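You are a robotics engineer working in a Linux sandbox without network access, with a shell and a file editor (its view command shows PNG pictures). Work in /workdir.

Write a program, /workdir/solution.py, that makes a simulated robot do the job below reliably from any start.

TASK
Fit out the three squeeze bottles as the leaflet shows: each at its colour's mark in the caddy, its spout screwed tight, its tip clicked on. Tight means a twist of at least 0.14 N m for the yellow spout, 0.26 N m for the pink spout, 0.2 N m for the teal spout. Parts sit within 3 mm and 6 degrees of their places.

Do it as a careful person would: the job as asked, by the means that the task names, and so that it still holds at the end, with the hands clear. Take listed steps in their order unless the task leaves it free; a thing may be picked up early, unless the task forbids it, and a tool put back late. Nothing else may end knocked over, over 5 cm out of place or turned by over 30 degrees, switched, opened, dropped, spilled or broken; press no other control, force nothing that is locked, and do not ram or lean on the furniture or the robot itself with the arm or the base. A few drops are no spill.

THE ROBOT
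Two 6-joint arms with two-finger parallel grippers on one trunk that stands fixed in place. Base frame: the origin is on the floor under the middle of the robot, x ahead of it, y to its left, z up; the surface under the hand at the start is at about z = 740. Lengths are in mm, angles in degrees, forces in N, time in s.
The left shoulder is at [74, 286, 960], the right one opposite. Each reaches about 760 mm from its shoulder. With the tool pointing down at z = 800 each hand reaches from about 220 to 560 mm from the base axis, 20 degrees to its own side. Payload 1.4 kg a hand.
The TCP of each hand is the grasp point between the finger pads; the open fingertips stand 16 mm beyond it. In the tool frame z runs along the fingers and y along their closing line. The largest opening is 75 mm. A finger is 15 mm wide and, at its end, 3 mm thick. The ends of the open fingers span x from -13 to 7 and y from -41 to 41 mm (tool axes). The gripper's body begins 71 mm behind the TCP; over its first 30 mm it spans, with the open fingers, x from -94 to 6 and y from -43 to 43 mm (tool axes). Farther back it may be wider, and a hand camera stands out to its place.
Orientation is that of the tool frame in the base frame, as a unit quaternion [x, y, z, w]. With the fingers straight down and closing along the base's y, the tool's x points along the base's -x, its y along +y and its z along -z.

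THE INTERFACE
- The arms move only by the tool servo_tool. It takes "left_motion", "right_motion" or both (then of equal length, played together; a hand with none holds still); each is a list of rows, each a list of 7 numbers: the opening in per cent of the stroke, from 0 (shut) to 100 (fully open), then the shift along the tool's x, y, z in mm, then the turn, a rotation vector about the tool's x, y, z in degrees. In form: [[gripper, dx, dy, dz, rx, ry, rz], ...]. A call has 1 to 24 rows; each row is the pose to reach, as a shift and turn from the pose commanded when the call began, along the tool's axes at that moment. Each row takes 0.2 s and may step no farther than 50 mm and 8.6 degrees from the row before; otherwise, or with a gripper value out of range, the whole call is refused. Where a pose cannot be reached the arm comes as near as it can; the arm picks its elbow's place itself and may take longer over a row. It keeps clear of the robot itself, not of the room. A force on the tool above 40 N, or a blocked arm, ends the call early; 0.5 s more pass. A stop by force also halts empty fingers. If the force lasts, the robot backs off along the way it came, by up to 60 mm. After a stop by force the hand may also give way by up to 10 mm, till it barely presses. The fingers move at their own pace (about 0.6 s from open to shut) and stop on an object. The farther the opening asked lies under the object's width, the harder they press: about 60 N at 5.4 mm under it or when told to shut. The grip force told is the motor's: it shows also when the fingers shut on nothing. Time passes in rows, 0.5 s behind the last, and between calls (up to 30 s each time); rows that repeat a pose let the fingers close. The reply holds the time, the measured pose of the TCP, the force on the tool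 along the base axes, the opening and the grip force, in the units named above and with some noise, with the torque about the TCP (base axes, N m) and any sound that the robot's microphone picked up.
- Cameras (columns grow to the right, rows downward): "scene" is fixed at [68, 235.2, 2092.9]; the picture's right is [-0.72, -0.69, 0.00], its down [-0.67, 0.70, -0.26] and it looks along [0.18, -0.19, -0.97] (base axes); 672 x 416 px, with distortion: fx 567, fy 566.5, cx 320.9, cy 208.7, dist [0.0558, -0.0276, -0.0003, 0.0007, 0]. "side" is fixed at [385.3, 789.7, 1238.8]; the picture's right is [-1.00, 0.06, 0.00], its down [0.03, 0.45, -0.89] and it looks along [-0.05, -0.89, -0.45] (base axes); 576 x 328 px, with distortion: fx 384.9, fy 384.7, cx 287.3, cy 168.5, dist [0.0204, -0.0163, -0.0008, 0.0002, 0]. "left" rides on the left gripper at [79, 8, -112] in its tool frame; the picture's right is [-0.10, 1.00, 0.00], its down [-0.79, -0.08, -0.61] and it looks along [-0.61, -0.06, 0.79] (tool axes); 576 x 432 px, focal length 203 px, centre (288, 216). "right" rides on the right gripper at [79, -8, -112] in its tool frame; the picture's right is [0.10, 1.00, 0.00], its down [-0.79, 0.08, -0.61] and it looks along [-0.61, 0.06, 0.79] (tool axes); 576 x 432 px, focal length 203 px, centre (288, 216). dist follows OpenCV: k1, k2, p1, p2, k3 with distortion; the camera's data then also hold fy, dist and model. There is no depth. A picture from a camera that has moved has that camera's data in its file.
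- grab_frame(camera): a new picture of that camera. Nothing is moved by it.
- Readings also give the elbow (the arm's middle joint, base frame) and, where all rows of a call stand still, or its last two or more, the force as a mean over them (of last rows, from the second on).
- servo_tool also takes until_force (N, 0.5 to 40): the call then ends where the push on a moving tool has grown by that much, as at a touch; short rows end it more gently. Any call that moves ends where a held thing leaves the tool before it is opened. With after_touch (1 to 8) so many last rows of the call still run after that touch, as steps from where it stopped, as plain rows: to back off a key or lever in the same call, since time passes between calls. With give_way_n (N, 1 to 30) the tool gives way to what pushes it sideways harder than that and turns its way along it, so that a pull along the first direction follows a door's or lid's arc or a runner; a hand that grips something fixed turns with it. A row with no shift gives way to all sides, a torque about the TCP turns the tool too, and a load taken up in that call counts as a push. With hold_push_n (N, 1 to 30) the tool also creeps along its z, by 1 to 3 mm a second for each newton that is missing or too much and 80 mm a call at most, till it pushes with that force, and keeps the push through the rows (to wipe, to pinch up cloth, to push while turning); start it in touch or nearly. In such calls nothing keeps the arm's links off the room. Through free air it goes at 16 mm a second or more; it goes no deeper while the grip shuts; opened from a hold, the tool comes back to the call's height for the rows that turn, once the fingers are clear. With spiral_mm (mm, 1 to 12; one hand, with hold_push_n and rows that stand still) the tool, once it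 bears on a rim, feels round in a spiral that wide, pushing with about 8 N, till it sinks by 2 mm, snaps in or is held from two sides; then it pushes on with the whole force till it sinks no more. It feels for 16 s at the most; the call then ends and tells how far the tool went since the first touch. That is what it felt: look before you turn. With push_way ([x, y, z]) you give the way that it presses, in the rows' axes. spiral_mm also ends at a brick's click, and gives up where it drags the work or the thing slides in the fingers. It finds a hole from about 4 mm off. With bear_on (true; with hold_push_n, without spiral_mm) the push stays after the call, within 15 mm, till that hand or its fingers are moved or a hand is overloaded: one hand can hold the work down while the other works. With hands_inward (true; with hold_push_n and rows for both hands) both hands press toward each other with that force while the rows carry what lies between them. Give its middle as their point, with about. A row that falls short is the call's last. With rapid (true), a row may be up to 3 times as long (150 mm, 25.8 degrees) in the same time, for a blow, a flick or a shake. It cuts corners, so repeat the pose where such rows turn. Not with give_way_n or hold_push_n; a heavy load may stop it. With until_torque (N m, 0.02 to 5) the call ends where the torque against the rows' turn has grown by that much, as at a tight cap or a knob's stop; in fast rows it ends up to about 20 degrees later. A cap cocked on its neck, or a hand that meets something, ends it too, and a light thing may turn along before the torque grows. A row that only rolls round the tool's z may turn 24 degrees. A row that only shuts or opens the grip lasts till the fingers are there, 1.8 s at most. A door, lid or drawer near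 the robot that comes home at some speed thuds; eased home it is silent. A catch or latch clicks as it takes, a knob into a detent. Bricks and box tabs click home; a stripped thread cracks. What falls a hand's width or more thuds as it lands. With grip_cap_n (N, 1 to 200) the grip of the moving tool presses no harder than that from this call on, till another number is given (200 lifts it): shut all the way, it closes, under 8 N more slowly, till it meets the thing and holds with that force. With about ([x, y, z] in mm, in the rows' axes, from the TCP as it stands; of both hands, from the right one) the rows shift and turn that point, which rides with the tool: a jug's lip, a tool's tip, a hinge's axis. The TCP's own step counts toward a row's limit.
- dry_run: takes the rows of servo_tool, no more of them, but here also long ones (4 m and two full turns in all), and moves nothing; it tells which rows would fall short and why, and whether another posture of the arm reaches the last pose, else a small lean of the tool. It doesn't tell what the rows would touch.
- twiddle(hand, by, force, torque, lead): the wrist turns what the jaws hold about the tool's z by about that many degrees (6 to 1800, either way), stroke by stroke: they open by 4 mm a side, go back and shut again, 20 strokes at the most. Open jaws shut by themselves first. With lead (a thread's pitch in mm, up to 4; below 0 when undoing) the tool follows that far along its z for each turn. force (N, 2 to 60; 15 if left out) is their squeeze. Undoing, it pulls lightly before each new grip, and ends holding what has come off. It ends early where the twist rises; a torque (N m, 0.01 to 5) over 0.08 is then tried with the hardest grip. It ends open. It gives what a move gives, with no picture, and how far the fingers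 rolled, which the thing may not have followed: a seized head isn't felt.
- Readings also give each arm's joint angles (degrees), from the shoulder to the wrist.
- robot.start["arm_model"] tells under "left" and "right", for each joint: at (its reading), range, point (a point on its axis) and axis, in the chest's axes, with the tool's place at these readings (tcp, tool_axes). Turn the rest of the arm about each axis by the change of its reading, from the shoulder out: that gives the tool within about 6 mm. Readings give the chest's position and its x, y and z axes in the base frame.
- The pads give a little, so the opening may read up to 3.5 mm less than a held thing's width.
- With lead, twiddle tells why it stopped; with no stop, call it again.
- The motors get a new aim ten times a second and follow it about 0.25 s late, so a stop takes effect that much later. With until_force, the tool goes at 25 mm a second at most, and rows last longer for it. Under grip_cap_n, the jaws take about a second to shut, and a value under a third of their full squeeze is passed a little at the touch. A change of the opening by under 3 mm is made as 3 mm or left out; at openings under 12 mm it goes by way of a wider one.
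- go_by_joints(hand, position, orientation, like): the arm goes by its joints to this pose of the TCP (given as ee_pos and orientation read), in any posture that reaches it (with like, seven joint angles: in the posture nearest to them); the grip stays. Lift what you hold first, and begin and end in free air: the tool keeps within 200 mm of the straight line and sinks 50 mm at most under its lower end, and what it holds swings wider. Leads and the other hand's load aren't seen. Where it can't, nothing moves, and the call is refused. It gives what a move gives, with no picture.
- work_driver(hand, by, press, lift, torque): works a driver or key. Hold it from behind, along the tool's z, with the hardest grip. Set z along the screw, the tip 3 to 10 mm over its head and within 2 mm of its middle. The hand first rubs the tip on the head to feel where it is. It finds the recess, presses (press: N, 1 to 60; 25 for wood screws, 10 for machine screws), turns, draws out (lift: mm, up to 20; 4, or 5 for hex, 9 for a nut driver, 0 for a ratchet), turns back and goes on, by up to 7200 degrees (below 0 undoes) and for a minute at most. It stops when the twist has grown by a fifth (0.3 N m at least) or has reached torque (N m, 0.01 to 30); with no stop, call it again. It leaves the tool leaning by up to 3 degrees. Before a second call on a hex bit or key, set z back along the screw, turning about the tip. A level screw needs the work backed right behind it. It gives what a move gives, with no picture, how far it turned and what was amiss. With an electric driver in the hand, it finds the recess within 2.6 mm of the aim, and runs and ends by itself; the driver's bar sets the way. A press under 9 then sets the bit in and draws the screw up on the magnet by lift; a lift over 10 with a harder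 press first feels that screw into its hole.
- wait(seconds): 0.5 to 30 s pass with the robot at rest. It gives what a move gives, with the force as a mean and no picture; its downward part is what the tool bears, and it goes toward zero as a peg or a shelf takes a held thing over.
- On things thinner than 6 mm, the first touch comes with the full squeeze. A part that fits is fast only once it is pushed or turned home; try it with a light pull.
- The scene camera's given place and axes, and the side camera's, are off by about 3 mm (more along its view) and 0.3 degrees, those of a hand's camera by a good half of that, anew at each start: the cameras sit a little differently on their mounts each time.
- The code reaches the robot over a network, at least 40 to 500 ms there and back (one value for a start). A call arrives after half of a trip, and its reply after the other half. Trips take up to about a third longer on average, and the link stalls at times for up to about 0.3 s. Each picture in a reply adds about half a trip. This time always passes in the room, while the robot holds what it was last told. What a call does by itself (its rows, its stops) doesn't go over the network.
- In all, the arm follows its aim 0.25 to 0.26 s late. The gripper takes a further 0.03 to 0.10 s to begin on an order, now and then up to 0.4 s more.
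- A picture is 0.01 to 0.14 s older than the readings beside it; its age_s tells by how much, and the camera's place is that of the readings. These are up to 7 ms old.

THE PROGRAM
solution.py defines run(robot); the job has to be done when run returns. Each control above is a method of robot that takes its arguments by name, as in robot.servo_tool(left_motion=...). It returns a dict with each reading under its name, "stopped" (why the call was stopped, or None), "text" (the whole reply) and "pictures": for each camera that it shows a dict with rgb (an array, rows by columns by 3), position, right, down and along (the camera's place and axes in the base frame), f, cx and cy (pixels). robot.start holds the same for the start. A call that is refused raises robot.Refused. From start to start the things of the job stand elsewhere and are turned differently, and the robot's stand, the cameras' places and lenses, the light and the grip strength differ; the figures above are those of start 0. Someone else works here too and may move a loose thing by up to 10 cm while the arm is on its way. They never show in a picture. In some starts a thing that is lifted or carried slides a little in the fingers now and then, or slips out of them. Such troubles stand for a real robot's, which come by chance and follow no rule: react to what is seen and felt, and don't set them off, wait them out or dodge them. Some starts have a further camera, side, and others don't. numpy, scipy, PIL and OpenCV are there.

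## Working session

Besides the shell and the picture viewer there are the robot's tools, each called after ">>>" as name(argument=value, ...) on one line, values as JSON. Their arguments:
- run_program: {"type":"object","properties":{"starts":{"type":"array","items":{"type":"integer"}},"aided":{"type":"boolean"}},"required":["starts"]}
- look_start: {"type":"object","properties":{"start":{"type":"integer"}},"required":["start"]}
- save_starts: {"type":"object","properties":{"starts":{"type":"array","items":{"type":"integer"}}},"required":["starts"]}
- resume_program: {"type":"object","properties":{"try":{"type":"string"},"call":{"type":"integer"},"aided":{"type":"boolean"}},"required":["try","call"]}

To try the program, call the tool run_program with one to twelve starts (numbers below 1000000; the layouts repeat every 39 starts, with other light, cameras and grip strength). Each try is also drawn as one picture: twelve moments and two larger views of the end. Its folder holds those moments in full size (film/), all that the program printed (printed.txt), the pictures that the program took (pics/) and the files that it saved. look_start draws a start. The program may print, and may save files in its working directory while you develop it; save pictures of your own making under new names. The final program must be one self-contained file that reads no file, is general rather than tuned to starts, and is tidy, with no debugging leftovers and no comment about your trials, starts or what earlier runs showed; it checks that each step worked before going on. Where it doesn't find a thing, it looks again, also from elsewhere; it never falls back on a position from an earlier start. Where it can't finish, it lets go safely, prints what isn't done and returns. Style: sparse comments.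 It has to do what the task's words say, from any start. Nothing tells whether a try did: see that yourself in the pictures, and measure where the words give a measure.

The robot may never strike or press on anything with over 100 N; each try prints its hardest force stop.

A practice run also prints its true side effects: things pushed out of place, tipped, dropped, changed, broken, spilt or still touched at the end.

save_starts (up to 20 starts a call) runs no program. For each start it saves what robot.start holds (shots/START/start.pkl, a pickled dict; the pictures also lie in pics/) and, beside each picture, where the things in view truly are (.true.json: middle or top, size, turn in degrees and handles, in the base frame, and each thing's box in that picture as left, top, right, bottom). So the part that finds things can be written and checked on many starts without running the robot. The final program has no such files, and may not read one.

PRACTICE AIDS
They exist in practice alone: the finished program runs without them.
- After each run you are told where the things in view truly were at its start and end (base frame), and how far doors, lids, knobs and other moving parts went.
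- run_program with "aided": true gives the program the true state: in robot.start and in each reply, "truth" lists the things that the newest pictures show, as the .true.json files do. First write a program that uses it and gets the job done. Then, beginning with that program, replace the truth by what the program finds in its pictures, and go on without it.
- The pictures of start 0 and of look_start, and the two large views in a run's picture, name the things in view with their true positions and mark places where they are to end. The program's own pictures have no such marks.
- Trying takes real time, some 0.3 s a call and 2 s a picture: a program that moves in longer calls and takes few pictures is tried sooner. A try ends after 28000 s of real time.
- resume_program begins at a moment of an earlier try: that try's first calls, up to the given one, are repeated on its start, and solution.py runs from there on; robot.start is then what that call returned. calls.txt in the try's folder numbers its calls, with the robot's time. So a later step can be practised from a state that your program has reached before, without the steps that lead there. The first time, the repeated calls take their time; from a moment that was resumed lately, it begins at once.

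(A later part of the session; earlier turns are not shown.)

```bash
cd /workdir/dev; cat src/e_*.py src/f_*.py
```

```text
# ---------------------------------------------------------------- where things are

def mosaic(shots, z, measure, step=4.0):
    """The pictures' mean view from above of the plane at height z, with the place of each cell."""
    P = grid(np.arange(100, 860, step), np.arange(-640, 640, step), [z]).reshape(int(760 / step), -1, 3)
    total, count = np.zeros(P.shape[:2], np.float32), np.zeros(P.shape[:2], np.float32)
    for shot in shots:
        uv = shot.project(P)
        weight = shot.in_clear(uv) * (local(shot.T, P)[..., 2] > 50) * (300 / norm(P - shot.eye, axis=2)) ** 4
        total += measure(shot.sample(uv)) * weight
        count += weight
    return total / np.maximum(count, 1e-6), count > 0.005, P


def best_match(image, P, template, yaws, allowed=True):
    """Slides a template, a function of its own x and y, over a mosaic; gives the best score and pose."""
    step = P[1, 0, 0] - P[0, 0, 0]
    span = np.arange(-85, 86) * step
    cells = grid(span, span, [0])
    best = -np.inf, None
    for yaw in yaws:
        kernel = template(*(cells @ rz(rad(yaw)))[:, :2].T).reshape(len(span), -1).astype(np.float32)
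        score = np.where(allowed, cv2.filter2D(image.astype(np.float32), -1, kernel, borderType=cv2.BORDER_CONSTANT), -np.inf)
        at = np.unravel_index(score.argmax(), score.shape)
        if score[at] > best[0]:
            best = score[at], pose(rz(rad(yaw)), P[at])
    return best


def contrast(inside, outside):
    return inside / inside.sum() - outside / outside.sum()


def board_template(x, y):
    beyond = np.maximum(np.abs(x) - BOARD_HALF[0], np.abs(y) - BOARD_HALF[1])
    return contrast((beyond < 0) & (beyond > -35), (beyond > 0) & (beyond < 30))


def caddy_template(x, y):
    hole = np.min([np.hypot(x - h, y) for h in HOLES.values()], 0)
    return contrast((hole > HOLE_RADIUS + 2) & (hole < 35), hole < HOLE_RADIUS - 2)


def block_template(x, y):
    beyond = np.maximum(np.abs(x) - CADDY_HALF[0], np.abs(y) - CADDY_HALF[1])
    return contrast((beyond < 0) & (beyond > -12), (beyond > 12) & (beyond < 36))


def leaflet_template(x, y):
    beside = np.abs(x) - SHEET_HALF[0]
    return contrast((beside < 0) & (y > 0) & (y < 40), (beside < 30) & (y > -30) & (y < 30) & ((y < 0) | (beside > 8)))


def greyness(rgb):
    return rgb @ GREY / (rgb.sum(-1) + 20)


def landmarks():
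    rim = circle(36)
    holes = [(rim * HOLE_RADIUS + [x, 0, CADDY_HALF[2]], cross(UP, rim), -rim) for x in HOLES.values()]
    top = polyline(rectangle(*CADDY_HALF), 4)
    return {'board': (polyline(rectangle(*BOARD_HALF - [1.6, 1.6, 0]), 5), GREY, 15.0),
            'caddy': ([np.vstack(k) for k in zip(top, *holes)], WOOD, 12.0)}


class World:
    """What is known of the scene and of the arms' errors, kept up to date from the hand cameras' pictures."""

    LANDMARKS = landmarks()
    SLOT = {'left': slice(0, 23), 'right': slice(23, 46), 'board': slice(46, 52), 'caddy': slice(52, 58)}

    def __init__(self, robot):
        self.robot, self.reply = robot, robot.start
        self.errors = np.zeros(58)
        self.spread = np.diag(np.r_[ARM_SPREAD, ARM_SPREAD, np.full(12, 1e-4)] ** 2)
        self.arms = {hand: Arm(self, hand, self.errors[self.SLOT[hand]]) for hand in SIDE}
        self.places = {'board': None, 'caddy': None, 'leaflet': None}
        self.parts = {(colour, shape): Part(colour, shape) for shape in (BOTTLE, SPOUT, TIP) for colour in HOLES}
        self.reserved = np.zeros((0, 3))
        self.station, self.marks_read = None, False
        for hand, arm in self.arms.items():
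            shot = Shot(robot.start['pictures'][hand])
            shot.T = arm.given_camera = inv(arm.read()) @ shot.T
            arm.camera, arm.blank = calibrate_mount(shot, arm.width), shot
            shot.cover(hand_pieces(arm.width), 6)

    def call(self, name, **arguments):
        try:
            self.reply = getattr(self.robot, name)(**arguments)
        except self.robot.Refused as refusal:
            raise Trouble(f'{name} was refused: {refusal}')
        for arm in self.arms.values():
            if arm.engaged and arm.engaged.shape is TIP and 'snap' in str(self.reply.get('heard')):
                arm.engaged.snapped = True
        self.update_parts()
        return self.reply

    def update_parts(self):
        for part in self.parts.values():
            if part.on_caddy is not None:
                part.T = self.places['caddy'] @ part.on_caddy
        for arm in self.arms.values():
            if arm.held:
                arm.held.T = arm.tool() @ arm.grasp

    def other(self, arm):
        return self.arms['left' if arm.hand == 'right' else 'right']

    def under(self, part):
        return self.parts[part.colour, BOTTLE if part.shape is SPOUT else SPOUT]

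    def fitted(self):
        return [part for part in self.parts.values() if part.on_caddy is not None]

    def loose(self):
        return [part for part in self.parts.values() if part.T is not None and part.on_caddy is None]

    def fix(self, part, T):
        part.T, part.on_caddy = T, inv(self.places['caddy']) @ T

    def set_place(self, name, T, spread):
        slot = self.SLOT[name]
        self.places[name] = T
        self.spread[slot, :] = self.spread[:, slot] = 0
        self.spread[slot, slot] = np.diag(np.maximum(spread, 1e-4) ** 2)

    def loosen(self, name, mm, degrees):
        slot = self.SLOT[name]
        self.spread[slot, slot] += np.diag(np.array([mm, mm, 0, 0, 0, rad(degrees)]) ** 2)

    def snap(self, arm):
        """A new picture of that hand's camera, placed by the arm's readings alone."""
        shot = Shot(self.robot.grab_frame(camera=arm.hand)['pictures'][arm.hand])
        a = ik(arm.hand, shot.T @ inv(arm.given_camera))
        shot.arm, shot.joints = arm, arm.joints if a is None else a - BACKLASH * arm.last_way
        shot.T = arm.tool(shot.joints) @ arm.camera
        other = self.other(arm)
        shot.cover([apply(arm.tool(shot.joints), P) for P in hand_pieces(arm.width)], 2)
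        shot.cover([c + r * box_points((-0.8,) * 3, (0.8,) * 3, 2) for c, r in zip(*arm_balls(other.hand, other.joints))], 2)
        if not other.held:
            pieces = hand_pieces(other.width) + [other.camera[:3, 3] + box_points((-85, -14, -28), (20, 14, 4), 30)]
            shot.cover([apply(other.tool(), P) for P in pieces], 4)
        self.note_solids(shot)
        return shot

    def note_solids(self, shot):
        """Tells a picture what may stand in its line of sight."""
        shot.solids = [(part, part.T) for part in self.parts.values() if part.T is not None]
        shot.boxes, other = [], self.other(shot.arm)
        if self.places['caddy'] is not None:
            shot.boxes.append(('caddy', self.places['caddy'], -CADDY_HALF[None], CADDY_HALF[None]))
        if other.held:
            low, high = hand_boxes(other.width)
            shot.boxes += [('hand', other.tool() @ np.diag([1, side, 1, 1]), low - 1, high + 1) for side in (1, -1)]

    def foresee(self, arm, T):
        """A picture without content, as the open hand would take it at the pose T."""
        shot = copy.copy(arm.blank)
        shot.arm, shot.T = arm, T @ arm.camera
        self.note_solids(shot)
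        return shot

    def landmark_edges(self, shot, name, reach):
        """The points of a landmark near which the picture has an edge, with their normals and offsets."""
        (P, along, outward), weights, least = self.LANDMARKS[name]
        T = self.places[name]
        P = apply(T, P)
        seen = shot.sees(P, but=(name,), rim=3)
        n = shot.normals(P[seen], along[seen] @ T[:3, :3].T, outward[seen] @ T[:3, :3].T)
        offset, ok = shot.edges(P[seen], n, weights, reach, least)
        shot.found[name] = (ok & (np.abs(offset) < 1.5)).sum(), seen.sum()
        return P[seen][ok], n[ok], offset[ok]

    def locate(self, shot, reach=None, names=('board', 'caddy')):
        """Refines the picture's place, the arm's errors and the landmarks' places by the landmarks' edges."""
        arm, slot = shot.arm, self.SLOT[shot.arm.hand]
        play = slice(slot.stop - 6, slot.stop)
        kept = 0.97 * np.exp(-np.degrees(np.abs(shot.joints - arm.seen_at).max()) / 12)
        arm.seen_at = shot.joints
        self.errors[play] *= kept
        self.spread[play, :] *= kept
        self.spread[:, play] *= kept
        self.spread[play, play] += np.diag(ARM_SPREAD[17:] ** 2) * (1 - kept ** 2)
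        names = [name for name in names if self.places[name] is not None]
        errors, places = self.errors.copy(), dict(self.places)
        shot.T = arm.tool(shot.joints) @ arm.camera
        lever = np.zeros((6, 58))
        for i, nudge in enumerate(np.diag(ARM_SPREAD / 1000)):
            T = arm.tool(shot.joints, arm.error + nudge) @ arm.camera
            lever[:, slot.start + i] = np.r_[T[:3, 3] - shot.eye, rotvec(T[:3, :3] @ shot.T[:3, :3].T)] / nudge[i]
        if reach is None:
            doubt = np.sqrt(np.diag(lever @ self.spread @ lever.T))
            reach = np.clip(2.5 * shot.f * (doubt[:3].max() / 250 + doubt[3:].max()), 5, 24)
        prior, change, shot.found = np.linalg.inv(self.spread), np.zeros(58), {}
        for reach in np.geomspace(reach, 2, 3 + int(reach / 6)):
            rows, offsets = [np.zeros((0, 58))], [[]]
            for name in names:
                P, n, offset = self.landmark_edges(shot, name, reach)
                g = shot.slope(P, n)
                J = -np.c_[g, cross(P - shot.eye, g)] @ lever
                J[:, self.SLOT[name]] = np.c_[g, cross(P - self.places[name][:3, 3], g)]
                rows.append(J)
                offsets.append(offset)
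            J, offset, step = np.vstack(rows), np.concatenate(offsets), np.zeros(58)
            for scale in (reach, reach / 2, reach / 3, reach / 3):
                w = trust(J @ step - offset, scale) / max(reach / 4, 1.0) ** 2
                H = prior + J.T @ (J * w[:, None])
                step = np.linalg.solve(H, J.T @ (w * offset) - prior @ change)
            change += step
            self.errors[:46] = errors[:46] + change[:46]
            for name in ('board', 'caddy'):
                if places[name] is not None:
                    self.places[name] = moved(places[name], change[self.SLOT[name]], places[name][:3, 3])
            shot.T = arm.tool(shot.joints) @ arm.camera
        self.spread = np.linalg.inv(H)
        self.update_parts()
        self.note_solids(shot)
        return shot

    def remember(self):
        return self.errors.copy(), self.spread.copy(), dict(self.places)

    def restore(self, memory):
        self.errors[:], self.spread, self.places = memory
        self.update_parts()

    def look(self, arm, **options):
        """A new picture, placed by the landmarks in it."""
        before = self.remember()
        shot = self.locate(self.snap(arm), **options)
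        found, seen = shot.found.get('caddy', (0, 0))
        if seen > 50 and found < (0.1 if self.fitted() else 0.25) * seen and unit(local(self.places['caddy'], shot.eye))[2] > 0.35:
            note('belied', found, seen)
            self.restore(before)
            raise Trouble('the caddy is not where it was')
        return shot

    def find_board(self, shots):
        grey, seen, P = mosaic(shots, BOARD_TOP, greyness)
        wood = np.percentile(grey[seen & (np.abs(P[..., 1]) < 450) & (P[..., 0] > 230) & (P[..., 0] < 600)], 20)
        score, T = best_match(np.clip((grey - wood) / -wood, 0, 1) * seen + 0.3 * ~seen, P, board_template,
                              range(-180, 0, 5), P[..., 0] > 280)
        self.set_place('board', shifted(T, -UP * BOARD_HALF[2]), np.array([20, 20, 0, 0, 0, rad(4)]))
        return score

    def find_leaflet(self, shots):
        blue, seen, P = mosaic(shots, TABLE, lambda rgb: np.log(rgb[..., 2] + 10))
        board = np.abs(local(self.places['board'], P))[..., :2] - BOARD_HALF[:2]
        seen &= board.max(2) > 6
        wood = np.percentile(blue[seen & (board.max(2) < 60)], 40)
        score, self.places['leaflet'] = best_match(np.clip(blue - wood, 0, 0.6) * seen + 0.15 * ~seen, P, leaflet_template,
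                                                   range(-135, -44, 2), P[..., 0] > self.places['board'][0, 3] + 60)
        return score

    def find_caddy(self, shots):
        """An empty caddy shows by its holes, a filled one as wood on the board."""
        measure, template = ((lambda rgb: -greyness(rgb), block_template) if self.fitted() else
                             (lambda rgb: np.log(rgb[..., 0] + 15), caddy_template))
        image, seen, P = mosaic(shots, BOARD_TOP + 2 * CADDY_HALF[2], measure)
        near = (np.abs(local(self.places['board'], P))[..., :2] < BOARD_HALF[:2] + 110).all(2)
        _, T = best_match(np.where(seen, image, np.median(image[seen])), P, template, range(-180, 0, 4), near)
        self.set_place('caddy', shifted(T, -UP * CADDY_HALF[2]), np.r_[[6.0] * 3, rad([5, 5, 4])])

    def read_marks(self, shots):
        """Turns the caddy's frame so that each colour's hole is at its mark; tells whether the marks leave no doubt."""
        votes = {}
        for turn in (0, np.pi):
            T = self.places['caddy'] @ pose(rz(turn), [0, 0, 0])
            seen = coloured = 0.0
            for shot in shots:
                slant = -(local(T, shot.eye)[1] + CADDY_HALF[1]) / norm(shot.eye - T[:3, 3])
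                for colour in ('pink', 'teal') if slant > 0.15 else ():
                    P = apply(T, grid(HOLES[colour] + np.arange(-12, 13, 6), [-CADDY_HALF[1] - 0.5], [-4, 0, 4]))
                    P = P[shot.sees(P, but=('caddy',))]
                    if len(P):
                        seen += slant * len(P)
                        coloured += slant * shot.sample(shot.project(P), shot.colour_mask(colour)).sum()
            votes[turn] = (coloured - 0.25 * seen) / (seen + 10)
        if votes[np.pi] > votes[0]:
            self.places['caddy'] = self.places['caddy'] @ pose(rz(np.pi), [0, 0, 0])
            self.update_parts()
        return abs(votes[0] - votes[np.pi]) > 0.08

    def level_caddy(self):
        """A caddy that is seen nearly flat on the board or the table stands exactly so."""
        T = self.places['caddy']
        foot = min((TABLE, BOARD_TOP), key=lambda z: abs(T[2, 3] - CADDY_HALF[2] - z))
        if angle(T[:3, 2], UP) < 2.0:
            T = pose(rz(np.arctan2(T[1, 0], T[0, 0])), [*T[:2, 3], foot + CADDY_HALF[2]])
            self.set_place('caddy', T, np.array([2, 2, 0, 0, 0, rad(1)]))

    def ground(self, P, but=()):
        """Each point's distance from everything but the parts and the arms."""
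        d = box_distance(P, STAND, STAND_HALF)
        if 'floor' not in but:
            d = np.minimum(d, P[:, 2] - TABLE)
        if self.places['board'] is not None and 'floor' not in but:
            d = np.minimum(d, box_distance(P, self.places['board'], BOARD_HALF))
        if self.places['leaflet'] is not None and 'leaflet' not in but:
            d = np.minimum(d, box_distance(P, self.places['leaflet'] @ SHEET, SHEET_HALF))
        if self.places['caddy'] is not None and 'caddy' not in but:
            d = np.minimum(d, Caddy.distance(local(self.places['caddy'], P)))
        return d

    def distance(self, P, but=()):
        """Each point's distance from everything but the arms; parts that are far off count as balls."""
        parts = [part for part in self.parts.values() if part.T is not None and part not in but]
        rough = distances(np.reshape([part.middle for part in parts], (-1, 3)), P)
        rough -= np.array([part.shape.span for part in parts])[:, None]
        for i in np.flatnonzero(rough.min(1) < 30):
            near = rough[i] < 30
            rough[i, near] = parts[i].shape.distance(local(parts[i].T, P[near]))
        return np.minimum(self.ground(P, but), rough.min(0, initial=np.inf))

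    def gap(self, *given, **named):
        return self.gaps(*given, **named).min()

    def gaps(self, arm, a, but=(), opening=None, load=None, beside=None):
        """The room around each point of an arm at the joint angles a; beside is the other arm's body."""
        own = hand_points(arm.hand, arm.width if opening is None else opening)
        raised = np.outer(own[:, 2] > 8, UP * FINGERTIP_ALLOWANCE)
        if load is not None:
            own, raised = np.concatenate([own, load]), np.concatenate([raised, 0 * load])
        balls, radii = (each[3:] for each in arm_balls(arm.hand, a))
        hand = apply(arm.tool(a), own) + raised
        P = np.concatenate([hand, balls])
        d = np.minimum(self.distance(P, but), box_distance(P, TRUNK, TRUNK_HALF))
        d = np.minimum(d, box_distance(P, SHOULDERS, SHOULDERS_HALF))
        if beside is not None:
            # The robot itself keeps its links apart by its readings, whatever their errors.
            as_read = np.concatenate([apply(fk(arm.hand, a), own), balls])
            d = np.minimum(d, (distances(beside.centres, as_read) - beside.radii[:, None]).min(0) - 8)
            Q = np.concatenate([local(beside.tool, hand), local(beside.tool_read, balls)])
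            apart = norm(Q - [0, 0, -90], axis=1) - 135
            near = apart < 70
            if near.any():
                apart[near] = hand_distance(Q[near], beside.width) - 2
            apart[len(hand):] -= 6
            d = np.minimum(d, apart)
        d[len(hand):] -= radii
        return d

    def floor(self, P):
        return np.where((np.abs(local(self.places['board'], P)[:, :2]) < BOARD_HALF[:2]).all(1), BOARD_TOP, TABLE)

    def resting(self, part, T0, mm=20.0, tilt=None):
        """What is expected of a loose part: it touches the ground, near T0, and has the given tilt if there is one."""
        middle = UP * part.shape.length / 2

        def prior(T):
            gap = self.ground(apply(T, part.shape.cloud), but=('leaflet',)).min()
            terms = [[gap / 0.3], (apply(T, middle) - apply(T0, middle)) / mm, (T[:3, 2] - T0[:3, 2]) / 0.3]
            if tilt is not None:
                terms.append(T[:2, 2] / 0.003 if tilt in (0, 180) else [(angle(T[:3, 2], UP) - tilt) / 0.5])
            return np.concatenate(terms)
        return prior

    def rest_tilt(self, part, T):
        """The tilt of a part that rests on level ground; None where it is propped on something."""
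        tilt = min(part.shape.rests, key=lambda t: abs(t - angle(T[:3, 2], UP)))
        P = apply(T, part.shape.cloud)
        beside = self.distance(P, but=(part, 'floor')).min()
        propped = np.ptp(self.floor(np.vstack([P + 3 * d for d in circle(4)]))) > 0 or beside < 4
        return None if propped and abs(tilt - angle(T[:3, 2], UP)) > 6 else tilt


# ---------------------------------------------------------------- finding the parts

AXES = [direction(tilt, heading) for tilt in (0, 25, 45, 60, 75, 90, 105, 118, 135, 155, 180)
        for heading in np.linspace(0, 360, max(int(20 * np.sin(rad(tilt))), 1), endpoint=False)]
FACE_AREA = {BOTTLE: (250, 2200), SPOUT: (380, 1500), TIP: (70, 450)}


class Blob:
    """A patch of one colour in a picture."""

    def __init__(self, shot, pixels):
        self.shot, self.pixels, self.uv = shot, pixels, pixels.mean(0)
        self.ray = shot.ray(self.uv)
        self.whole = shot.in_clear(pixels[:, None] + 2 * circle(4)[:, :2]).mean() > 0.985

    def area(self, point):
        """Square millimetres that it covers across the line of sight, if it lies at that point."""
        return len(self.pixels) * local(self.shot.T, point)[2] ** 3 / norm(point - self.shot.eye) / self.shot.f ** 2

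    def miss(self, point):
        return norm(cross(point - self.shot.eye, self.ray))


def blobs_of(world, shot, colour):
    mask = shot.colour_mask(colour).copy()
    for part in world.parts.values():
        if part.colour == colour and part.T is not None and local(shot.T, part.middle)[2] > 40:
            mask &= 1 - cv2.dilate(paint(shot, part.shape, part.T, 0, shot.size), np.ones((5, 5)))
    C = world.places['caddy']
    mark = apply(C, grid(HOLES[colour] + np.array([-19, 19]), [-CADDY_HALF[1]], [-11, 11]))
    if local(C, shot.eye)[1] < -CADDY_HALF[1] and (local(shot.T, mark)[:, 2] > 20).all():
        window = cv2.fillConvexPoly(np.zeros_like(mask), cv2.convexHull(shot.project(mark).round().astype(np.int32)), 1)
        mask &= 1 - cv2.dilate(window, np.ones((3, 3)))
    count, labels, stats, _ = cv2.connectedComponentsWithStats(cv2.morphologyEx(mask, cv2.MORPH_CLOSE, np.ones((3, 3))))
    found = []
    for i in range(1, count):
        x, y, w, h, area = stats[i]
        if 10 <= area < 20000:
            found.append(Blob(shot, np.argwhere(labels[y:y + h, x:x + w] == i)[:, ::-1] + [x, y]))
    return [blob for blob in found if blob.ray[2] < -0.25]


def crossing(eyes, rays):
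    across = [np.eye(3) - np.outer(ray, ray) for ray in rays]
    return np.linalg.solve(sum(across) + 1e-9 * np.eye(3), sum(A @ eye for A, eye in zip(across, eyes)))


def sightings(world, blobs):
    """Points where the rays of blobs from several pictures meet, each with those blobs."""
    groups = {}
    for a, b in itertools.combinations(blobs, 2):
        if a.shot is b.shot or angle(a.ray, b.ray) < 8:
            continue
        point = crossing([a.shot.eye, b.shot.eye], [a.ray, b.ray])
        slack = 3 + 0.28 * np.sqrt(a.area(point).clip(0))
        if not (TABLE - 5 < point[2] < 930 and 170 < point[0] < 800 and abs(point[1]) < 620) or a.miss(point) > slack / 2:
            continue
        group = tuple(c for c in blobs if c.miss(point) < slack and c.area(point) > 25)
        if len({c.shot for c in group}) > 1:
            groups[group] = crossing([c.shot.eye for c in group], [c.ray for c in group])
    found, used = [], set()
    for group in sorted(groups, key=lambda g: (-len(g), sum(c.miss(groups[g]) for c in g))):
        on_leaflet = box_distance(groups[group][None], world.places['leaflet'] @ SHEET, SHEET_HALF + [5, 5, 9])[0] < 5
        if len(set(group) - used) > 1 and not on_leaflet:
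            found.append((groups[group], group))
        used |= set(group)
    return found


def likeness(shape, T, views):
    """How well a part at T matches its blobs, each shifted onto it, and the shift in space that would need."""
    overlaps, aims = [], []
    middle = apply(T, shape.coloured[0].mean(0))
    for blob, corner, window in views:
        shift = np.zeros(2)
        for final in (False, True):
            mask = paint(blob.shot, shape, T, corner - shift, np.array(window.shape[::-1]))
            m = cv2.moments(mask, True)
            if not final and m['m00']:
                shift = blob.uv - corner - np.array([m['m10'], m['m01']]) / m['m00']
        overlaps.append((mask & window).sum() / (mask | window).sum())
        aims.append(blob.shot.ray(blob.shot.project(middle) + shift))
    return np.mean(overlaps), crossing([view[0].shot.eye for view in views], aims) - middle


def recognise(world, part, point, blobs):
    """The part's best pose at a sighting, with a score from 0 to 1."""
    shape = part.shape
    ranked = sorted(blobs, key=lambda b: (not b.whole, -len(b.pixels) * b.area(point)))
    if not FACE_AREA[shape][0] < ranked[0].area(point) < FACE_AREA[shape][1]:
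        return 0.0, None
    chosen = [ranked[0]]
    while len(chosen) < 5:
        others = [b for b in ranked if all(b.shot is not c.shot for c in chosen) and b.area(point) > FACE_AREA[shape][0] / 2]
        novelty = [min(angle(b.ray, c.ray) for c in chosen) * len(b.pixels) ** 0.5 * (1 if b.whole else 0.15) for b in others]
        if not others or len(chosen) > 1 and max(novelty) < 60:
            break
        chosen.append(others[np.argmax(novelty)])
    if len(chosen) < 2:
        return 0.0, None
    views = []
    for blob in chosen:
        half = int(np.abs(blob.pixels - blob.uv).max() * 1.5) + 6
        corner, window = blob.uv.round().astype(int) - half, np.zeros((2 * half, 2 * half), np.uint8)
        window[tuple((blob.pixels - corner).T[::-1])] = 1
        views.append((blob, corner, window))
    guesses = []
    for axis in AXES:
        T = pose(frame(axis), point - axis * shape.coloured[0][:, 2].mean())
        overlap, shift = likeness(shape, T, views)
        guesses.append((overlap, shifted(T, shift)))
    guesses.sort(key=lambda g: -g[0])
    shots, tried, best = list(dict.fromkeys(b.shot for b in chosen + ranked))[:7], [], (0.0, None)
    for overlap, T in guesses:
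        if len(tried) == 4 or overlap < max(0.4, guesses[0][0] - 0.15):
            break
        if any(angle(T[:3, 2], axis) < 50 for axis in tried):
            continue
        tried.append(T[:3, 2])
        T, _ = fit_part(part, T, shots, lambda T: np.zeros(1), (3, 2))
        afloat = abs(world.ground(apply(T, shape.cloud), but=('leaflet',)).min())
        T, share = fit_part(part, T, shots, world.resting(part, T, tilt=world.rest_tilt(part, T)), (2, 2, 1.5))
        score = (likeness(shape, T, views)[0] + share) / 2 - 0.02 * max(afloat - 3, 0)
        score -= 0.06 * (shape is not TIP and T[2, 2] < -0.9)
        note('   cand', part, likeness(shape, T, views)[0], share, afloat, angle(T[:3, 2], UP))
        best = max(best, (score, T), key=lambda b: b[0])
    return best


def find_parts(world, shots, least):
    """Looks in the pictures for the parts whose places are unknown."""
    for colour in HOLES:
        missing = [part for part in world.parts.values() if part.colour == colour and part.T is None]
        if not missing:
            continue
        seen = sightings(world, [blob for shot in shots for blob in blobs_of(world, shot, colour)])[:8]
        options = [(*recognise(world, part, *sighting), part, sighting[0], len(sighting[1]))
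                   for part in missing for sighting in seen]
        taken = []
        for score, T, part, point, count in sorted(options, key=lambda o: -o[0] - 0.02 * min(o[4], 5)):
            if score > least and part.T is None and all(norm(point - other) > 15 for other in taken):
                part.T, part.score = T, score
                taken.append(point)
```

```bash
cd /workdir/dev; cat src/g_*.py src/h_*.py src/i_*.py
```

```text
# ---------------------------------------------------------------- looking round

# The left hand's lookouts as x, y, z, heading and lean; the right hand's are their mirror images.
LOOKOUTS = [(270, 110, 975, -10, -5), (290, 340, 985, 15, 0), (400, 340, 965, 5, 15), (400, 230, 955, -50, 10),
            (385, 110, 960, -5, 20)]
FURTHER_LOOKOUTS = [(320, 200, 950, -90, 0), (330, 380, 950, 70, 0), (440, 160, 960, 30, 20), (250, 260, 940, 0, -10),
                    (400, 30, 975, -45, 30)]


def look_round(world, lookouts):
    shots = []
    for arm in sorted(world.arms.values(), key=lambda arm: abs(arm.tool()[1, 3])):
        side = SIDE[arm.hand]
        if arm.engaged:
            continue
        world.other(arm).park()
        for x, y, z, heading, lean in lookouts:
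            a = arm.solve(pose(attitude(heading * side, lean), [x, y * side, z]))
            if leeway(a) > 1 and world.gap(arm, a) > 20 and arm.travel(a):
                shots.append(world.snap(arm))
    return shots


def find_furniture(world, shots):
    world.find_board(shots)
    for shot in shots + shots:
        world.locate(shot)
    world.find_leaflet(shots)


def fit_caddy(world, shots):
    """Moves the caddy onto the edges near it; gives the share of its outline that they show."""
    for shot in shots + shots:
        world.locate(shot, reach=8)
    found, seen = np.sum([shot.found['caddy'] for shot in shots], 0)
    note('  caddy check', found, seen)
    return found / (seen + 1)


def find_caddy(world, shots):
    """Finds the caddy anew, unless the pictures show it about where it was."""
    share, kept = -1.0, None
    if world.places['caddy'] is not None:
        before = world.remember()
        world.loosen('caddy', 5, 4)
        share, kept = fit_caddy(world, shots), world.remember()
        if share > 0.35:
            return
        world.restore(before)
    world.find_caddy(shots)
    if fit_caddy(world, shots) < share + 0.1:
        return world.restore(kept)
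    world.station, world.marks_read = None, False
    world.level_caddy()


def confirmed(shots, part, T):
    """How much of a part at T shows its colour; 0.5 where the pictures hardly show that place."""
    _, probed, coloured = np.sum([showing(shot, part, T) for shot in shots], 0)
    return (coloured + 3) / (probed + 6)


def check_parts(world, shots):
    """Forgets the parts that are not where they were, and notes those that have come into their places."""
    for part in world.parts.values():
        supported = part.shape is BOTTLE or world.under(part).on_caddy is not None
        if part.T is not None and part.on_caddy is None:
            part.T, _ = fit_part(part, part.T, shots, world.resting(part, part.T, 3, world.rest_tilt(part, part.T)), (3, 2, 1.5))
        if part.T is not None: note('  check', part, confirmed(shots, part, part.T))
        if part.T is not None and (confirmed(shots, part, part.T) < 0.35 or part.on_caddy is not None and not supported):
            part.forget()
        if part.T is None and supported:
            T = max(seat_of(world, part), home_of(world, part), key=lambda T: confirmed(shots, part, T))
            note('  check seat', part, confirmed(shots, part, T))
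            if confirmed(shots, part, T) > 0.65:
                world.fix(part, T)
        for shot in shots:
            world.note_solids(shot)


def survey(world):
    """Looks round till everything is found."""
    shots = [world.snap(arm) for arm in world.arms.values()]
    for lookouts, least in (LOOKOUTS, 0.48), (FURTHER_LOOKOUTS, 0.36):
        shots += look_round(world, lookouts)
        if world.places['board'] is None:
            find_furniture(world, shots)
        find_caddy(world, shots)
        for shot in shots:
            world.locate(shot, reach=4)
        world.marks_read = world.marks_read or world.read_marks(shots)
        check_parts(world, shots)
        find_parts(world, shots, least)
        missing = [str(part) for part in world.parts.values() if part.T is None] + ['caddy\'s marks'] * (not world.marks_read)
        note('SURVEY', missing, compare(world, REC[0]) if REC[0] and REC[0].truth else '')
        if not missing:
            return
    print('Not found:', ', '.join(missing))


# ---------------------------------------------------------------- planning grasps

# grips: a height on the part's axis, with that point's x and z in the tool's axes
# leans: the tool's leans at which the part may be put in its place
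# releases: for each tilt at which it is left to rest, the tilts from which it comes there by itself
# seat, home: how high it sits on the part under it, at first and in the end; entry: how far it goes in till it sits
Handling = collections.namedtuple('Handling', 'grips squeeze approach leans releases seat home entry')
HANDLING = {
    BOTTLE: Handling([(66, 0, 4)], 25, 58, range(-70, 61, 10), {0: (0,), 90: (90,)}, 0.0, 0.0, HOLE_DEPTH),
    SPOUT: Handling([(9, 0, 8.5), (10, 0, 11.5)], 60, 48, (-80, -72, -64, -8, 0, 8, 16, 24), {0: (0, 12, 24), 118: (118, 104, 90)}, 96.5, 92.0, 8.5),
    TIP: Handling([(12, 0, 8), (12, 0, 11), (12, 2.5, 12.5), (12, -2.5, 12.5)], 30, 32, (-88, -80, -72, -64, -56, -8, 0, 8, 16, 24),
                  {0: (0,), 90: (90, 105, 120)}, 32.0, 30.0, 10.0),
}
ROOM, CLEARANCES = 4.0, (5.0, 1.5, -1.5, -4.5)
FINGERTIPS = np.r_[hand_points('left', 0)[:, 2] > 4, np.zeros(len(BALL_RADII) - 3)]
HAND_CORNERS = np.array([[-92.0, 0, -51], [98, 0, -109]])
Move = collections.namedtuple('Move', 'cost grasp pick place last', defaults=[None, None, None, False])


class Grasp:
    """A way to hold a part; lean is the tool's lean when the part is upright."""

    def __init__(self, arm, shape, lean, grip):
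        self.arm, self.shape, self.lean, self.height = arm, shape, lean, grip[0]
        self.point = np.array([grip[1], 0.0, grip[2]])
        self.on_part = pose(attitude(0, lean), UP * self.height) @ pose(np.eye(3), -self.point)
        self.width = 2 * shape.radius_at(self.height)

    def tool(self, T, spin):
        return T @ pose(rz(rad(spin)), [0, 0, 0]) @ self.on_part


def room_at(world, arm, tools, but, opening, spare=2.0, beside=None):
    """The least room around an arm at these poses; minus infinity where it does not reach one."""
    angles = [arm.solve(T) for T in tools]
    if min(map(leeway, angles)) < spare or np.ptp(angles, axis=0).max() > 1:
        return -np.inf
    return min(world.gap(arm, a, but, opening, beside=beside) for a in angles)


def best_tool(world, grasp, part, T, spins, clear, rise=25.0, spare=4.0):
    """The cost and the tool's pose of the best way to have a grasp on a part at T, or None.

    The open fingers stand clear by so many millimetres a side (their tips may brush things by what that lacks), and the part can rise by so many."""
    arm, options = grasp.arm, []
    for spin in spins:
        tool = grasp.tool(T, spin)
        a = arm.solve(tool) if apply(tool, HAND_CORNERS)[:, 2].min() > TABLE + ROOM else None
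        if leeway(a) > spare:
            awkward = (abs(a[4]) + abs(a[5])) / 4 + (angle(-tool[:3, 2], UP) / 60) ** 2 + max(grasp.point[2] - 8, 0) / 12
            options.append((10 / leeway(a) + awkward, a, tool))
    found, opening = [], grasp.width + 2 * max(clear, 1.5)
    brush = FINGERTIPS * max(1.5 - clear, 0) * (grasp.point[2] > 10)
    for cost, a, tool in sorted(options, key=lambda o: o[0]):
        if len(found) == 4 or any(cost + 0.25 > other for other, _ in found):
            break
        others = backed(tool, HANDLING[grasp.shape].approach), lifted(tool, rise)
        if (world.gaps(arm, a, (part,), opening) + brush).min() > ROOM and room_at(world, arm, others, (part,), opening) > ROOM:
            found.append((cost + 4 / max(world.gap(arm, a, (part, 'floor'), opening + 8), 2), tool))
    return min(found, key=lambda f: f[0], default=None)


def by_cost(options):
    return sorted(filter(None, options), key=lambda option: option[0])


def on_end(T):
    return abs(T[2, 2]) > 0.966


def laid(world, shape, spot, axis):
    """The pose of a part that is set down with its middle over the spot."""
    T = pose(frame(axis), np.r_[spot, 0] - axis * shape.length / 2)
    return lifted(T, world.floor(np.r_[spot, 0][None])[0] - apply(T, shape.cloud)[:, 2].min())


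def seat_of(world, part):
    """Where a part sits once it is put in its place, before it is screwed or pushed home."""
    if part.shape is BOTTLE:
        return world.places['caddy'] @ pose(np.eye(3), [HOLES[part.colour], 0, CADDY_HALF[2] - HOLE_DEPTH])
    return lifted(world.under(part).T, HANDLING[part.shape].seat)


def home_of(world, part):
    return lifted(seat_of(world, part), HANDLING[part.shape].home - HANDLING[part.shape].seat)


def free_spots(world, part, hands, count):
    """Level places with room around them, first those near the part and handy for these hands."""
    radius = part.shape.span
    spots = grid(np.arange(235, 620, 15), np.arange(-450, 451, 15), [TABLE + 5])
    beyond = np.abs(local(world.places['board'], spots)[:, :2]) - BOARD_HALF[:2]
    ahead = spots[:, 0] - world.places['board'][0, 3]
    spots = spots[(np.abs(beyond.max(1)) > radius + 8) & (ahead > -SAFE_STRIP) & ((ahead < 0) | (beyond[:, 1] < 0))]
    things = [apply(other.T, other.shape.cloud[::3]) for other in world.parts.values() if other is not part and other.T is not None]
    P = np.vstack([*things, world.reserved, apply(world.places['caddy'], Caddy.cloud)])
    room = np.array([(norm(P[:, :2] - spot[:2], axis=1) - (P[:, 2] - BOARD_TOP).clip(0) / 4).min() for spot in spots])
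    room = np.minimum(room, box_distance(spots, world.places['leaflet'] @ SHEET, SHEET_HALF) - 20) - radius
    spots, room = spots[room > 8, :2], room[room > 8]
    cost = norm(spots - part.middle[:2], axis=1) / 300 + 30 / np.minimum(room, 80)
    for hand in hands:
        cost += ((norm(spots - arm_base(hand)[:2], axis=1) - 350) / 150) ** 2
    chosen = []
    for spot in spots[np.argsort(cost)]:
        if len(chosen) < count and all(norm(spot - other) > 45 for other in chosen):
            chosen.append(spot)
    return chosen


class Planner:
    """Finds moves for a loose part: straight to its place, or to a rest from which it can be gripped anew."""

    def __init__(self, world, part):
        self.world, self.part, self.shape, self.how = world, part, part.shape, HANDLING[part.shape]

    def pick(self, grasp, T, clear=5.0):
        spins = range(0, 360, 15) if on_end(T) else (0, 180, -12, 12, 168, 192)
        found = best_tool(self.world, grasp, self.part, pose(frame(T[:3, 2]), T[:3, 3]), spins, clear)
        failures = sum(other.arm is grasp.arm and abs(other.lean - grasp.lean) < 12 for other in self.part.failed)
        return found and (found[0] + 1.5 * failures, found[1])

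    def picks(self, T, clear):
        """The grasps by which the part can be taken as it lies at T, each with its cost and the tool's pose."""
        tilt = angle(T[:3, 2], UP)
        leans = sorted(np.arange(-48, 61, 12 if on_end(T) else 6), key=abs)
        for lean, sign, grip, arm in itertools.product(leans, (1, -1), self.how.grips, self.world.arms.values()):
            if sign > 0 or not on_end(T):
                grasp = Grasp(arm, self.shape, (lean + sign * tilt + 180) % 360 - 180, grip)
                pick = self.pick(grasp, T, clear)
                if pick:
                    yield Move(pick[0], grasp, pick[1])

    def final(self, grasp):
        """The move that puts the part in its place with this grasp, or None."""
        place = best_tool(self.world, grasp, self.part, seat_of(self.world, self.part), range(0, 360, 10), 4,
                          self.how.entry + 16, 6.0)
        return place and Move(place[0] + max(grasp.lean, 0) / 30, grasp, None, place[1], True)

    def finals(self):
        choices = itertools.product(self.world.arms.values(), self.how.leans, self.how.grips)
        return by_cost(self.final(Grasp(arm, self.shape, lean, grip)) for arm, lean, grip in choices)

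    def direct(self, T):
        best = None
        for move in self.finals:
            pick = (not best or move.cost + 0.5 < best.cost) and self.pick(move.grasp, T)
            if pick and (not best or move.cost + pick[0] < best.cost):
                best = move._replace(cost=move.cost + pick[0], pick=pick[1])
        return best

    def transfer(self, picks, spot, rest, heading):
        """The best move that leaves the part resting at a spot, or None."""
        best = None
        for tilt in self.how.releases[rest]:
            headings = range(0, 360, 30) if tilt != rest == 0 else [heading]
            for T in [laid(self.world, self.shape, spot, direction(tilt, h)) for h in headings]:
                for move in picks:
                    cost = move.cost + abs(tilt - rest) / 20
                    if best and cost + 0.7 > best.cost:
                        break
                    place = best_tool(self.world, move.grasp, self.part, T, (0, 180) if tilt else range(0, 360, 20), 4)
                    if place and (not best or cost + place[0] < best.cost):
                        best = move._replace(cost=cost + place[0], place=place[1])
        return best

    def detour(self, picks, onward):
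        """A move to a free spot; with the planner onward, to one from which that can bring the part to its place."""
        found = []
        hands = [moves[0].grasp.arm.hand for moves in (picks, onward and onward.finals) if moves]
        for rank, spot in enumerate(free_spots(self.world, self.part, hands, 16) if picks else ()):
            for rest in self.how.releases:
                options = []
                for heading in range(0, 360, 30) if rest else [0]:
                    T = laid(self.world, self.shape, spot, direction(rest, heading))
                    then = onward.direct(T) if onward else Move(0.0)
                    if then:
                        options.append((then.cost + rank / 8 + (rest > 0 and self.shape is not TIP), heading))
                for cost, heading in sorted(options):
                    move = self.transfer(picks, spot, rest, heading)
                    if move:
                        found.append(move._replace(cost=move.cost + cost))
                        break
            if len(found) > 2:
                break
        return min(found, key=lambda move: move.cost, default=None)

    def way_out(self, onward):
        """A detour; for a part that is hemmed in, the fingers may have to brush it on their way down."""
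        for clear in CLEARANCES:
            picks = by_cost(self.picks(self.part.T, clear))
            move = self.detour(picks, onward) or self.detour(picks, None)
            if move:
                return move
        return None

    def next_move(self):
        return self.finals and (self.direct(self.part.T) or self.way_out(self))

    def amended(self, move, grasp, onward):
        """The rest of a move, for the grasp that the hand has in fact."""
        if abs((grasp.lean - move.grasp.lean + 180) % 360 - 180) < 6:
            return move
        fits = onward is self and np.abs(np.subtract(self.how.leans, grasp.lean)).min() < 6
        held = [Move(0.0, grasp)]
        return fits and self.final(grasp) or self.detour(held, onward) or self.detour(held, None)




# ---------------------------------------------------------------- planning the work at the caddy

TURNING_GRIP, TURNING_OPENING = (10, 0, 9), 46.0
HOLDS, HOLD_OPENING, HOLD_APPROACH = [(-62, (58, 0, 10)), (-70, (68, 0, 10))], 56.0, 45.0
CADDY_OPENING, CADDY_PAD, CADDY_LIFT = 38.0, np.array([-2.0, 0, 10]), 32.0
Stroke = collections.namedtuple('Stroke', 'cost grasp start span')
Pairing = collections.namedtuple('Pairing', 'cost grasp heading stroke')


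def plumb(part):
    return pose(np.eye(3), part.T[:3, 3])


def best_stroke(world, arm, spout, beside=None, slack=0.0):
    """The headings through which a hand can best turn a spout clockwise, or None."""
    best = None
    for lean in (0, 8, 16, 26, 36):
        if best and lean / 20 + 60 / 110 > best.cost:
            break
        grasp = Grasp(arm, SPOUT, lean, TURNING_GRIP)
        radial = bearing(spout.T[:3, 3] - arm_base(arm.hand))
        headings = radial + np.arange(110, -111, -10)
        tools = [grasp.tool(plumb(spout), heading) for heading in headings]
        rooms = [room_at(world, arm, (T, backed(T, HANDLING[SPOUT].approach)), (spout, world.under(spout)),
                         TURNING_OPENING - 2 * slack, 3.0 - slack, beside) + slack for T in tools]
        for first, last in itertools.combinations(range(len(tools)), 2):
            room, span = min(rooms[first:last + 1]), headings[first] - headings[last]
            if room > ROOM and 20 - 4 * slack <= span <= 110:
                cost = lean / 20 + 60 / span + 12 / min(room, 30) + abs(first + last - len(tools)) / 200
                if not best or cost < best.cost:
                    best = Stroke(cost, grasp, headings[first], span)
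    return best


def best_pairing(world, colour, slack=0.0):
    """How one hand can best hold a bottle while the other turns its spout, or None; slack comes off all margins."""
    bottle, options = world.parts[colour, BOTTLE], []
    for arm in world.arms.values():
        holds = []
        for (lean, grip), heading in itertools.product(HOLDS, range(0, 360, 5)):
            grasp = Grasp(arm, BOTTLE, lean, grip)
            T = grasp.tool(plumb(bottle), heading)
            room = room_at(world, arm, (T, backed(T, HOLD_APPROACH)), (bottle,), HOLD_OPENING - 2 * slack, 4.0 - slack) + slack
            if room > ROOM - 1:
                holds.append((8 / min(room, 16) + 5 / leeway(arm.solve(T)), grasp, heading, arm.solve(T)))
        tried = []
        for cost, grasp, heading, a in sorted(holds, key=lambda hold: hold[0]):
            if len(tried) < 4 and all(abs(heading - other) > 10 for other in tried):
                tried.append(heading)
                stroke = best_stroke(world, world.other(arm), world.parts[colour, SPOUT], arm.body(a, 2 * BOTTLE.radius), slack)
                if stroke:
                    options.append(Pairing(cost + stroke.cost, grasp, heading, stroke))
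    return min(options, key=lambda pairing: pairing.cost, default=None)


def imagined(world, C, shape):
    """The scene with the caddy at C, with all parts up to this kind in their places, and nothing loose."""
    scene = copy.copy(world)
    scene.places = dict(world.places, caddy=C)
    scene.parts = {key: Part(*key) for key in world.parts}
    for part in scene.parts.values():
        if list(HANDLING).index(part.shape) <= list(HANDLING).index(shape):
            part.T = home_of(scene, part)
    return scene


def steadiness(world, C):
    """How far the caddy's outer holes would lie inside the board's edges."""
    holes = local(world.places['board'], apply(C, np.outer(list(HOLES.values()), [1, 0, 0])))
    return (BOARD_HALF - np.abs(holes))[:, :2].min()


class Station:
    """A place for the caddy at which both hands can work on every bottle."""

    def __init__(self, world, C):
        self.C, self.reached, self.cost = C, C is world.places['caddy'], 0.0
        self.scenes = {shape: imagined(world, C, shape) for shape in HANDLING}
        self.swept = apply(C, Caddy.cloud)
        for colour in HOLES:
            pairing = best_pairing(self.scenes[SPOUT], colour)
            if not pairing:
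                self.cost = np.inf
                break
            self.cost += pairing.cost / len(HOLES)
            T = pairing.grasp.tool(plumb(self.scenes[SPOUT].parts[colour, BOTTLE]), pairing.heading)
            P = np.vstack([apply(backed(T, mm), hand_points(pairing.grasp.arm.hand, HOLD_OPENING)) for mm in (0, HOLD_APPROACH)])
            self.swept = np.vstack([self.swept, P[P[:, 2] < C[2, 3] + 20]])

    def reserved(self):
        standing = [apply(part.T, part.shape.cloud[::3]) for part in self.scenes[SPOUT].parts.values() if part.T is not None]
        return np.vstack([self.swept * [1, 1, 0] + UP * BOARD_TOP] + standing)

    def planner(self, part):
        """A planner for the time when it is this part's turn."""
        scene = self.scenes[part.shape]
        return Planner(scene, scene.parts[part.colour, part.shape])

    def covers(self, part):
        return box_distance(apply(part.T, part.shape.cloud), self.C, CADDY_HALF + UP * 20).min() < 6

    def in_the_way(self, part):
        """Tells whether a loose part lies where the holding hand will be, or could hardly be taken in its turn."""
        if part.shape is TIP and part.shape.distance(local(part.T, self.swept)).min() < 8:
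            return True
        ways = set()
        for move in self.planner(part).picks(part.T, 7.0):
            ways.add((move.grasp.arm, move.grasp.lean))
            if len(ways) == 3:
                return False
        return True


def caddy_grasps():
    """Tool poses in the caddy's axes: one finger in the middle hole, the other outside it or in the next one."""
    top = CADDY_HALF[2] - 6
    wall, web = (CADDY_HALF[1] + HOLE_RADIUS) / 2 - 1.5, HOLES['teal'] / 2
    for side, flip, lean in itertools.product((1, -1), (0, 180), (0, 12, 24, 36)):
        for point, heading in (([0, side * wall, top], flip), ([side * web, 0, top], flip + 90)):
            yield lean, pose(attitude(heading, lean), point) @ pose(np.eye(3), -CADDY_PAD)


def best_carry(world, C, but=()):
    """The cost, arm, grasp and end pose of the best way to carry the caddy to C, either way round; or None."""
    options = []
    for arm, (lean, G) in itertools.product(world.arms.values(), caddy_grasps()):
        start = world.places['caddy']
        for end in (C, C @ pose(rz(np.pi), [0, 0, 0])):
            tools = start @ G, end @ G
            room = min(room_at(world, arm, (T, backed(T, 35), lifted(T, CADDY_LIFT + 8)), ('caddy', *but), CADDY_OPENING, 4.0)
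                       for T in tools)
            if room > ROOM + 2:
                turn = norm(rotvec(end[:3, :3] @ start[:3, :3].T))
                options.append((lean / 24 + 12 / room + turn / 2 + sum(10 / leeway(arm.solve(T)) for T in tools), arm, G, end))
    return min(options, key=lambda o: o[0], default=None)


def choose_station(world):
    """The caddy's place as it is if that will do, else one where its row runs toward the gap between the arms."""
    now, candidates = world.places['caddy'], []
    if world.fitted() or angle(now[:3, 2], UP) < 2 and steadiness(world, now) > 10:
        station = Station(world, now)
        if world.fitted() or station.cost < 7:
            return station
    clouds = [apply(part.T, part.shape.cloud[::3]) for part in world.loose()]
    for side, x, y, slant in itertools.product((1, -1), range(290, 500, 10), range(-20, 131, 15), (15, 22, 30, 70)):
        C = pose(rz(rad(side * slant)), [x, side * y, BOARD_TOP + CADDY_HALF[2]])
        footing = steadiness(world, C)
        if footing > 14 and box_distance(apply(C, Caddy.cloud), world.places['leaflet'] @ SHEET, SHEET_HALF).min() > 20:
            crowd = sum(np.interp(box_distance(P, C, CADDY_HALF).min(), [10, 25, 60], [1, 0.5, 0]) for P in clouds)
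            handy = ((x - 370) / 70) ** 2 + ((y - 45) / 60) ** 2 + min(((slant - 22) / 15) ** 2, 2)
            candidates.append((crowd + handy + 25 / min(footing, 30) + norm(C[:2, 3] - now[:2, 3]) / 200, C))
    tried, found = [], []
    for cost, C in sorted(candidates, key=lambda c: c[0]):
        if len(found) == 3 or len(tried) == 20:
            break
        if all(norm(C[:2, 3] - other[:2, 3]) + 2 * angle(C[:3, 0], other[:3, 0]) > 28 for other in tried):
            tried.append(C)
            station = Station(world, C)
            covered = [part for part in world.loose() if station.covers(part)]
            movable = all(any(Planner(world, part).picks(part.T, CLEARANCES[-1])) and part.moves < 4 for part in covered)
            carry = station.cost < np.inf and movable and best_carry(world, C, covered)
            note('station', C[:2, 3], bearing(C[:3, 0]), cost, station.cost, carry and carry[0])
            if carry:
                found.append((cost + station.cost + carry[0] / 2, station))
    if not found:
        raise Trouble('no place for the caddy lets both hands work')
    return min(found, key=lambda f: f[0])[1]
```

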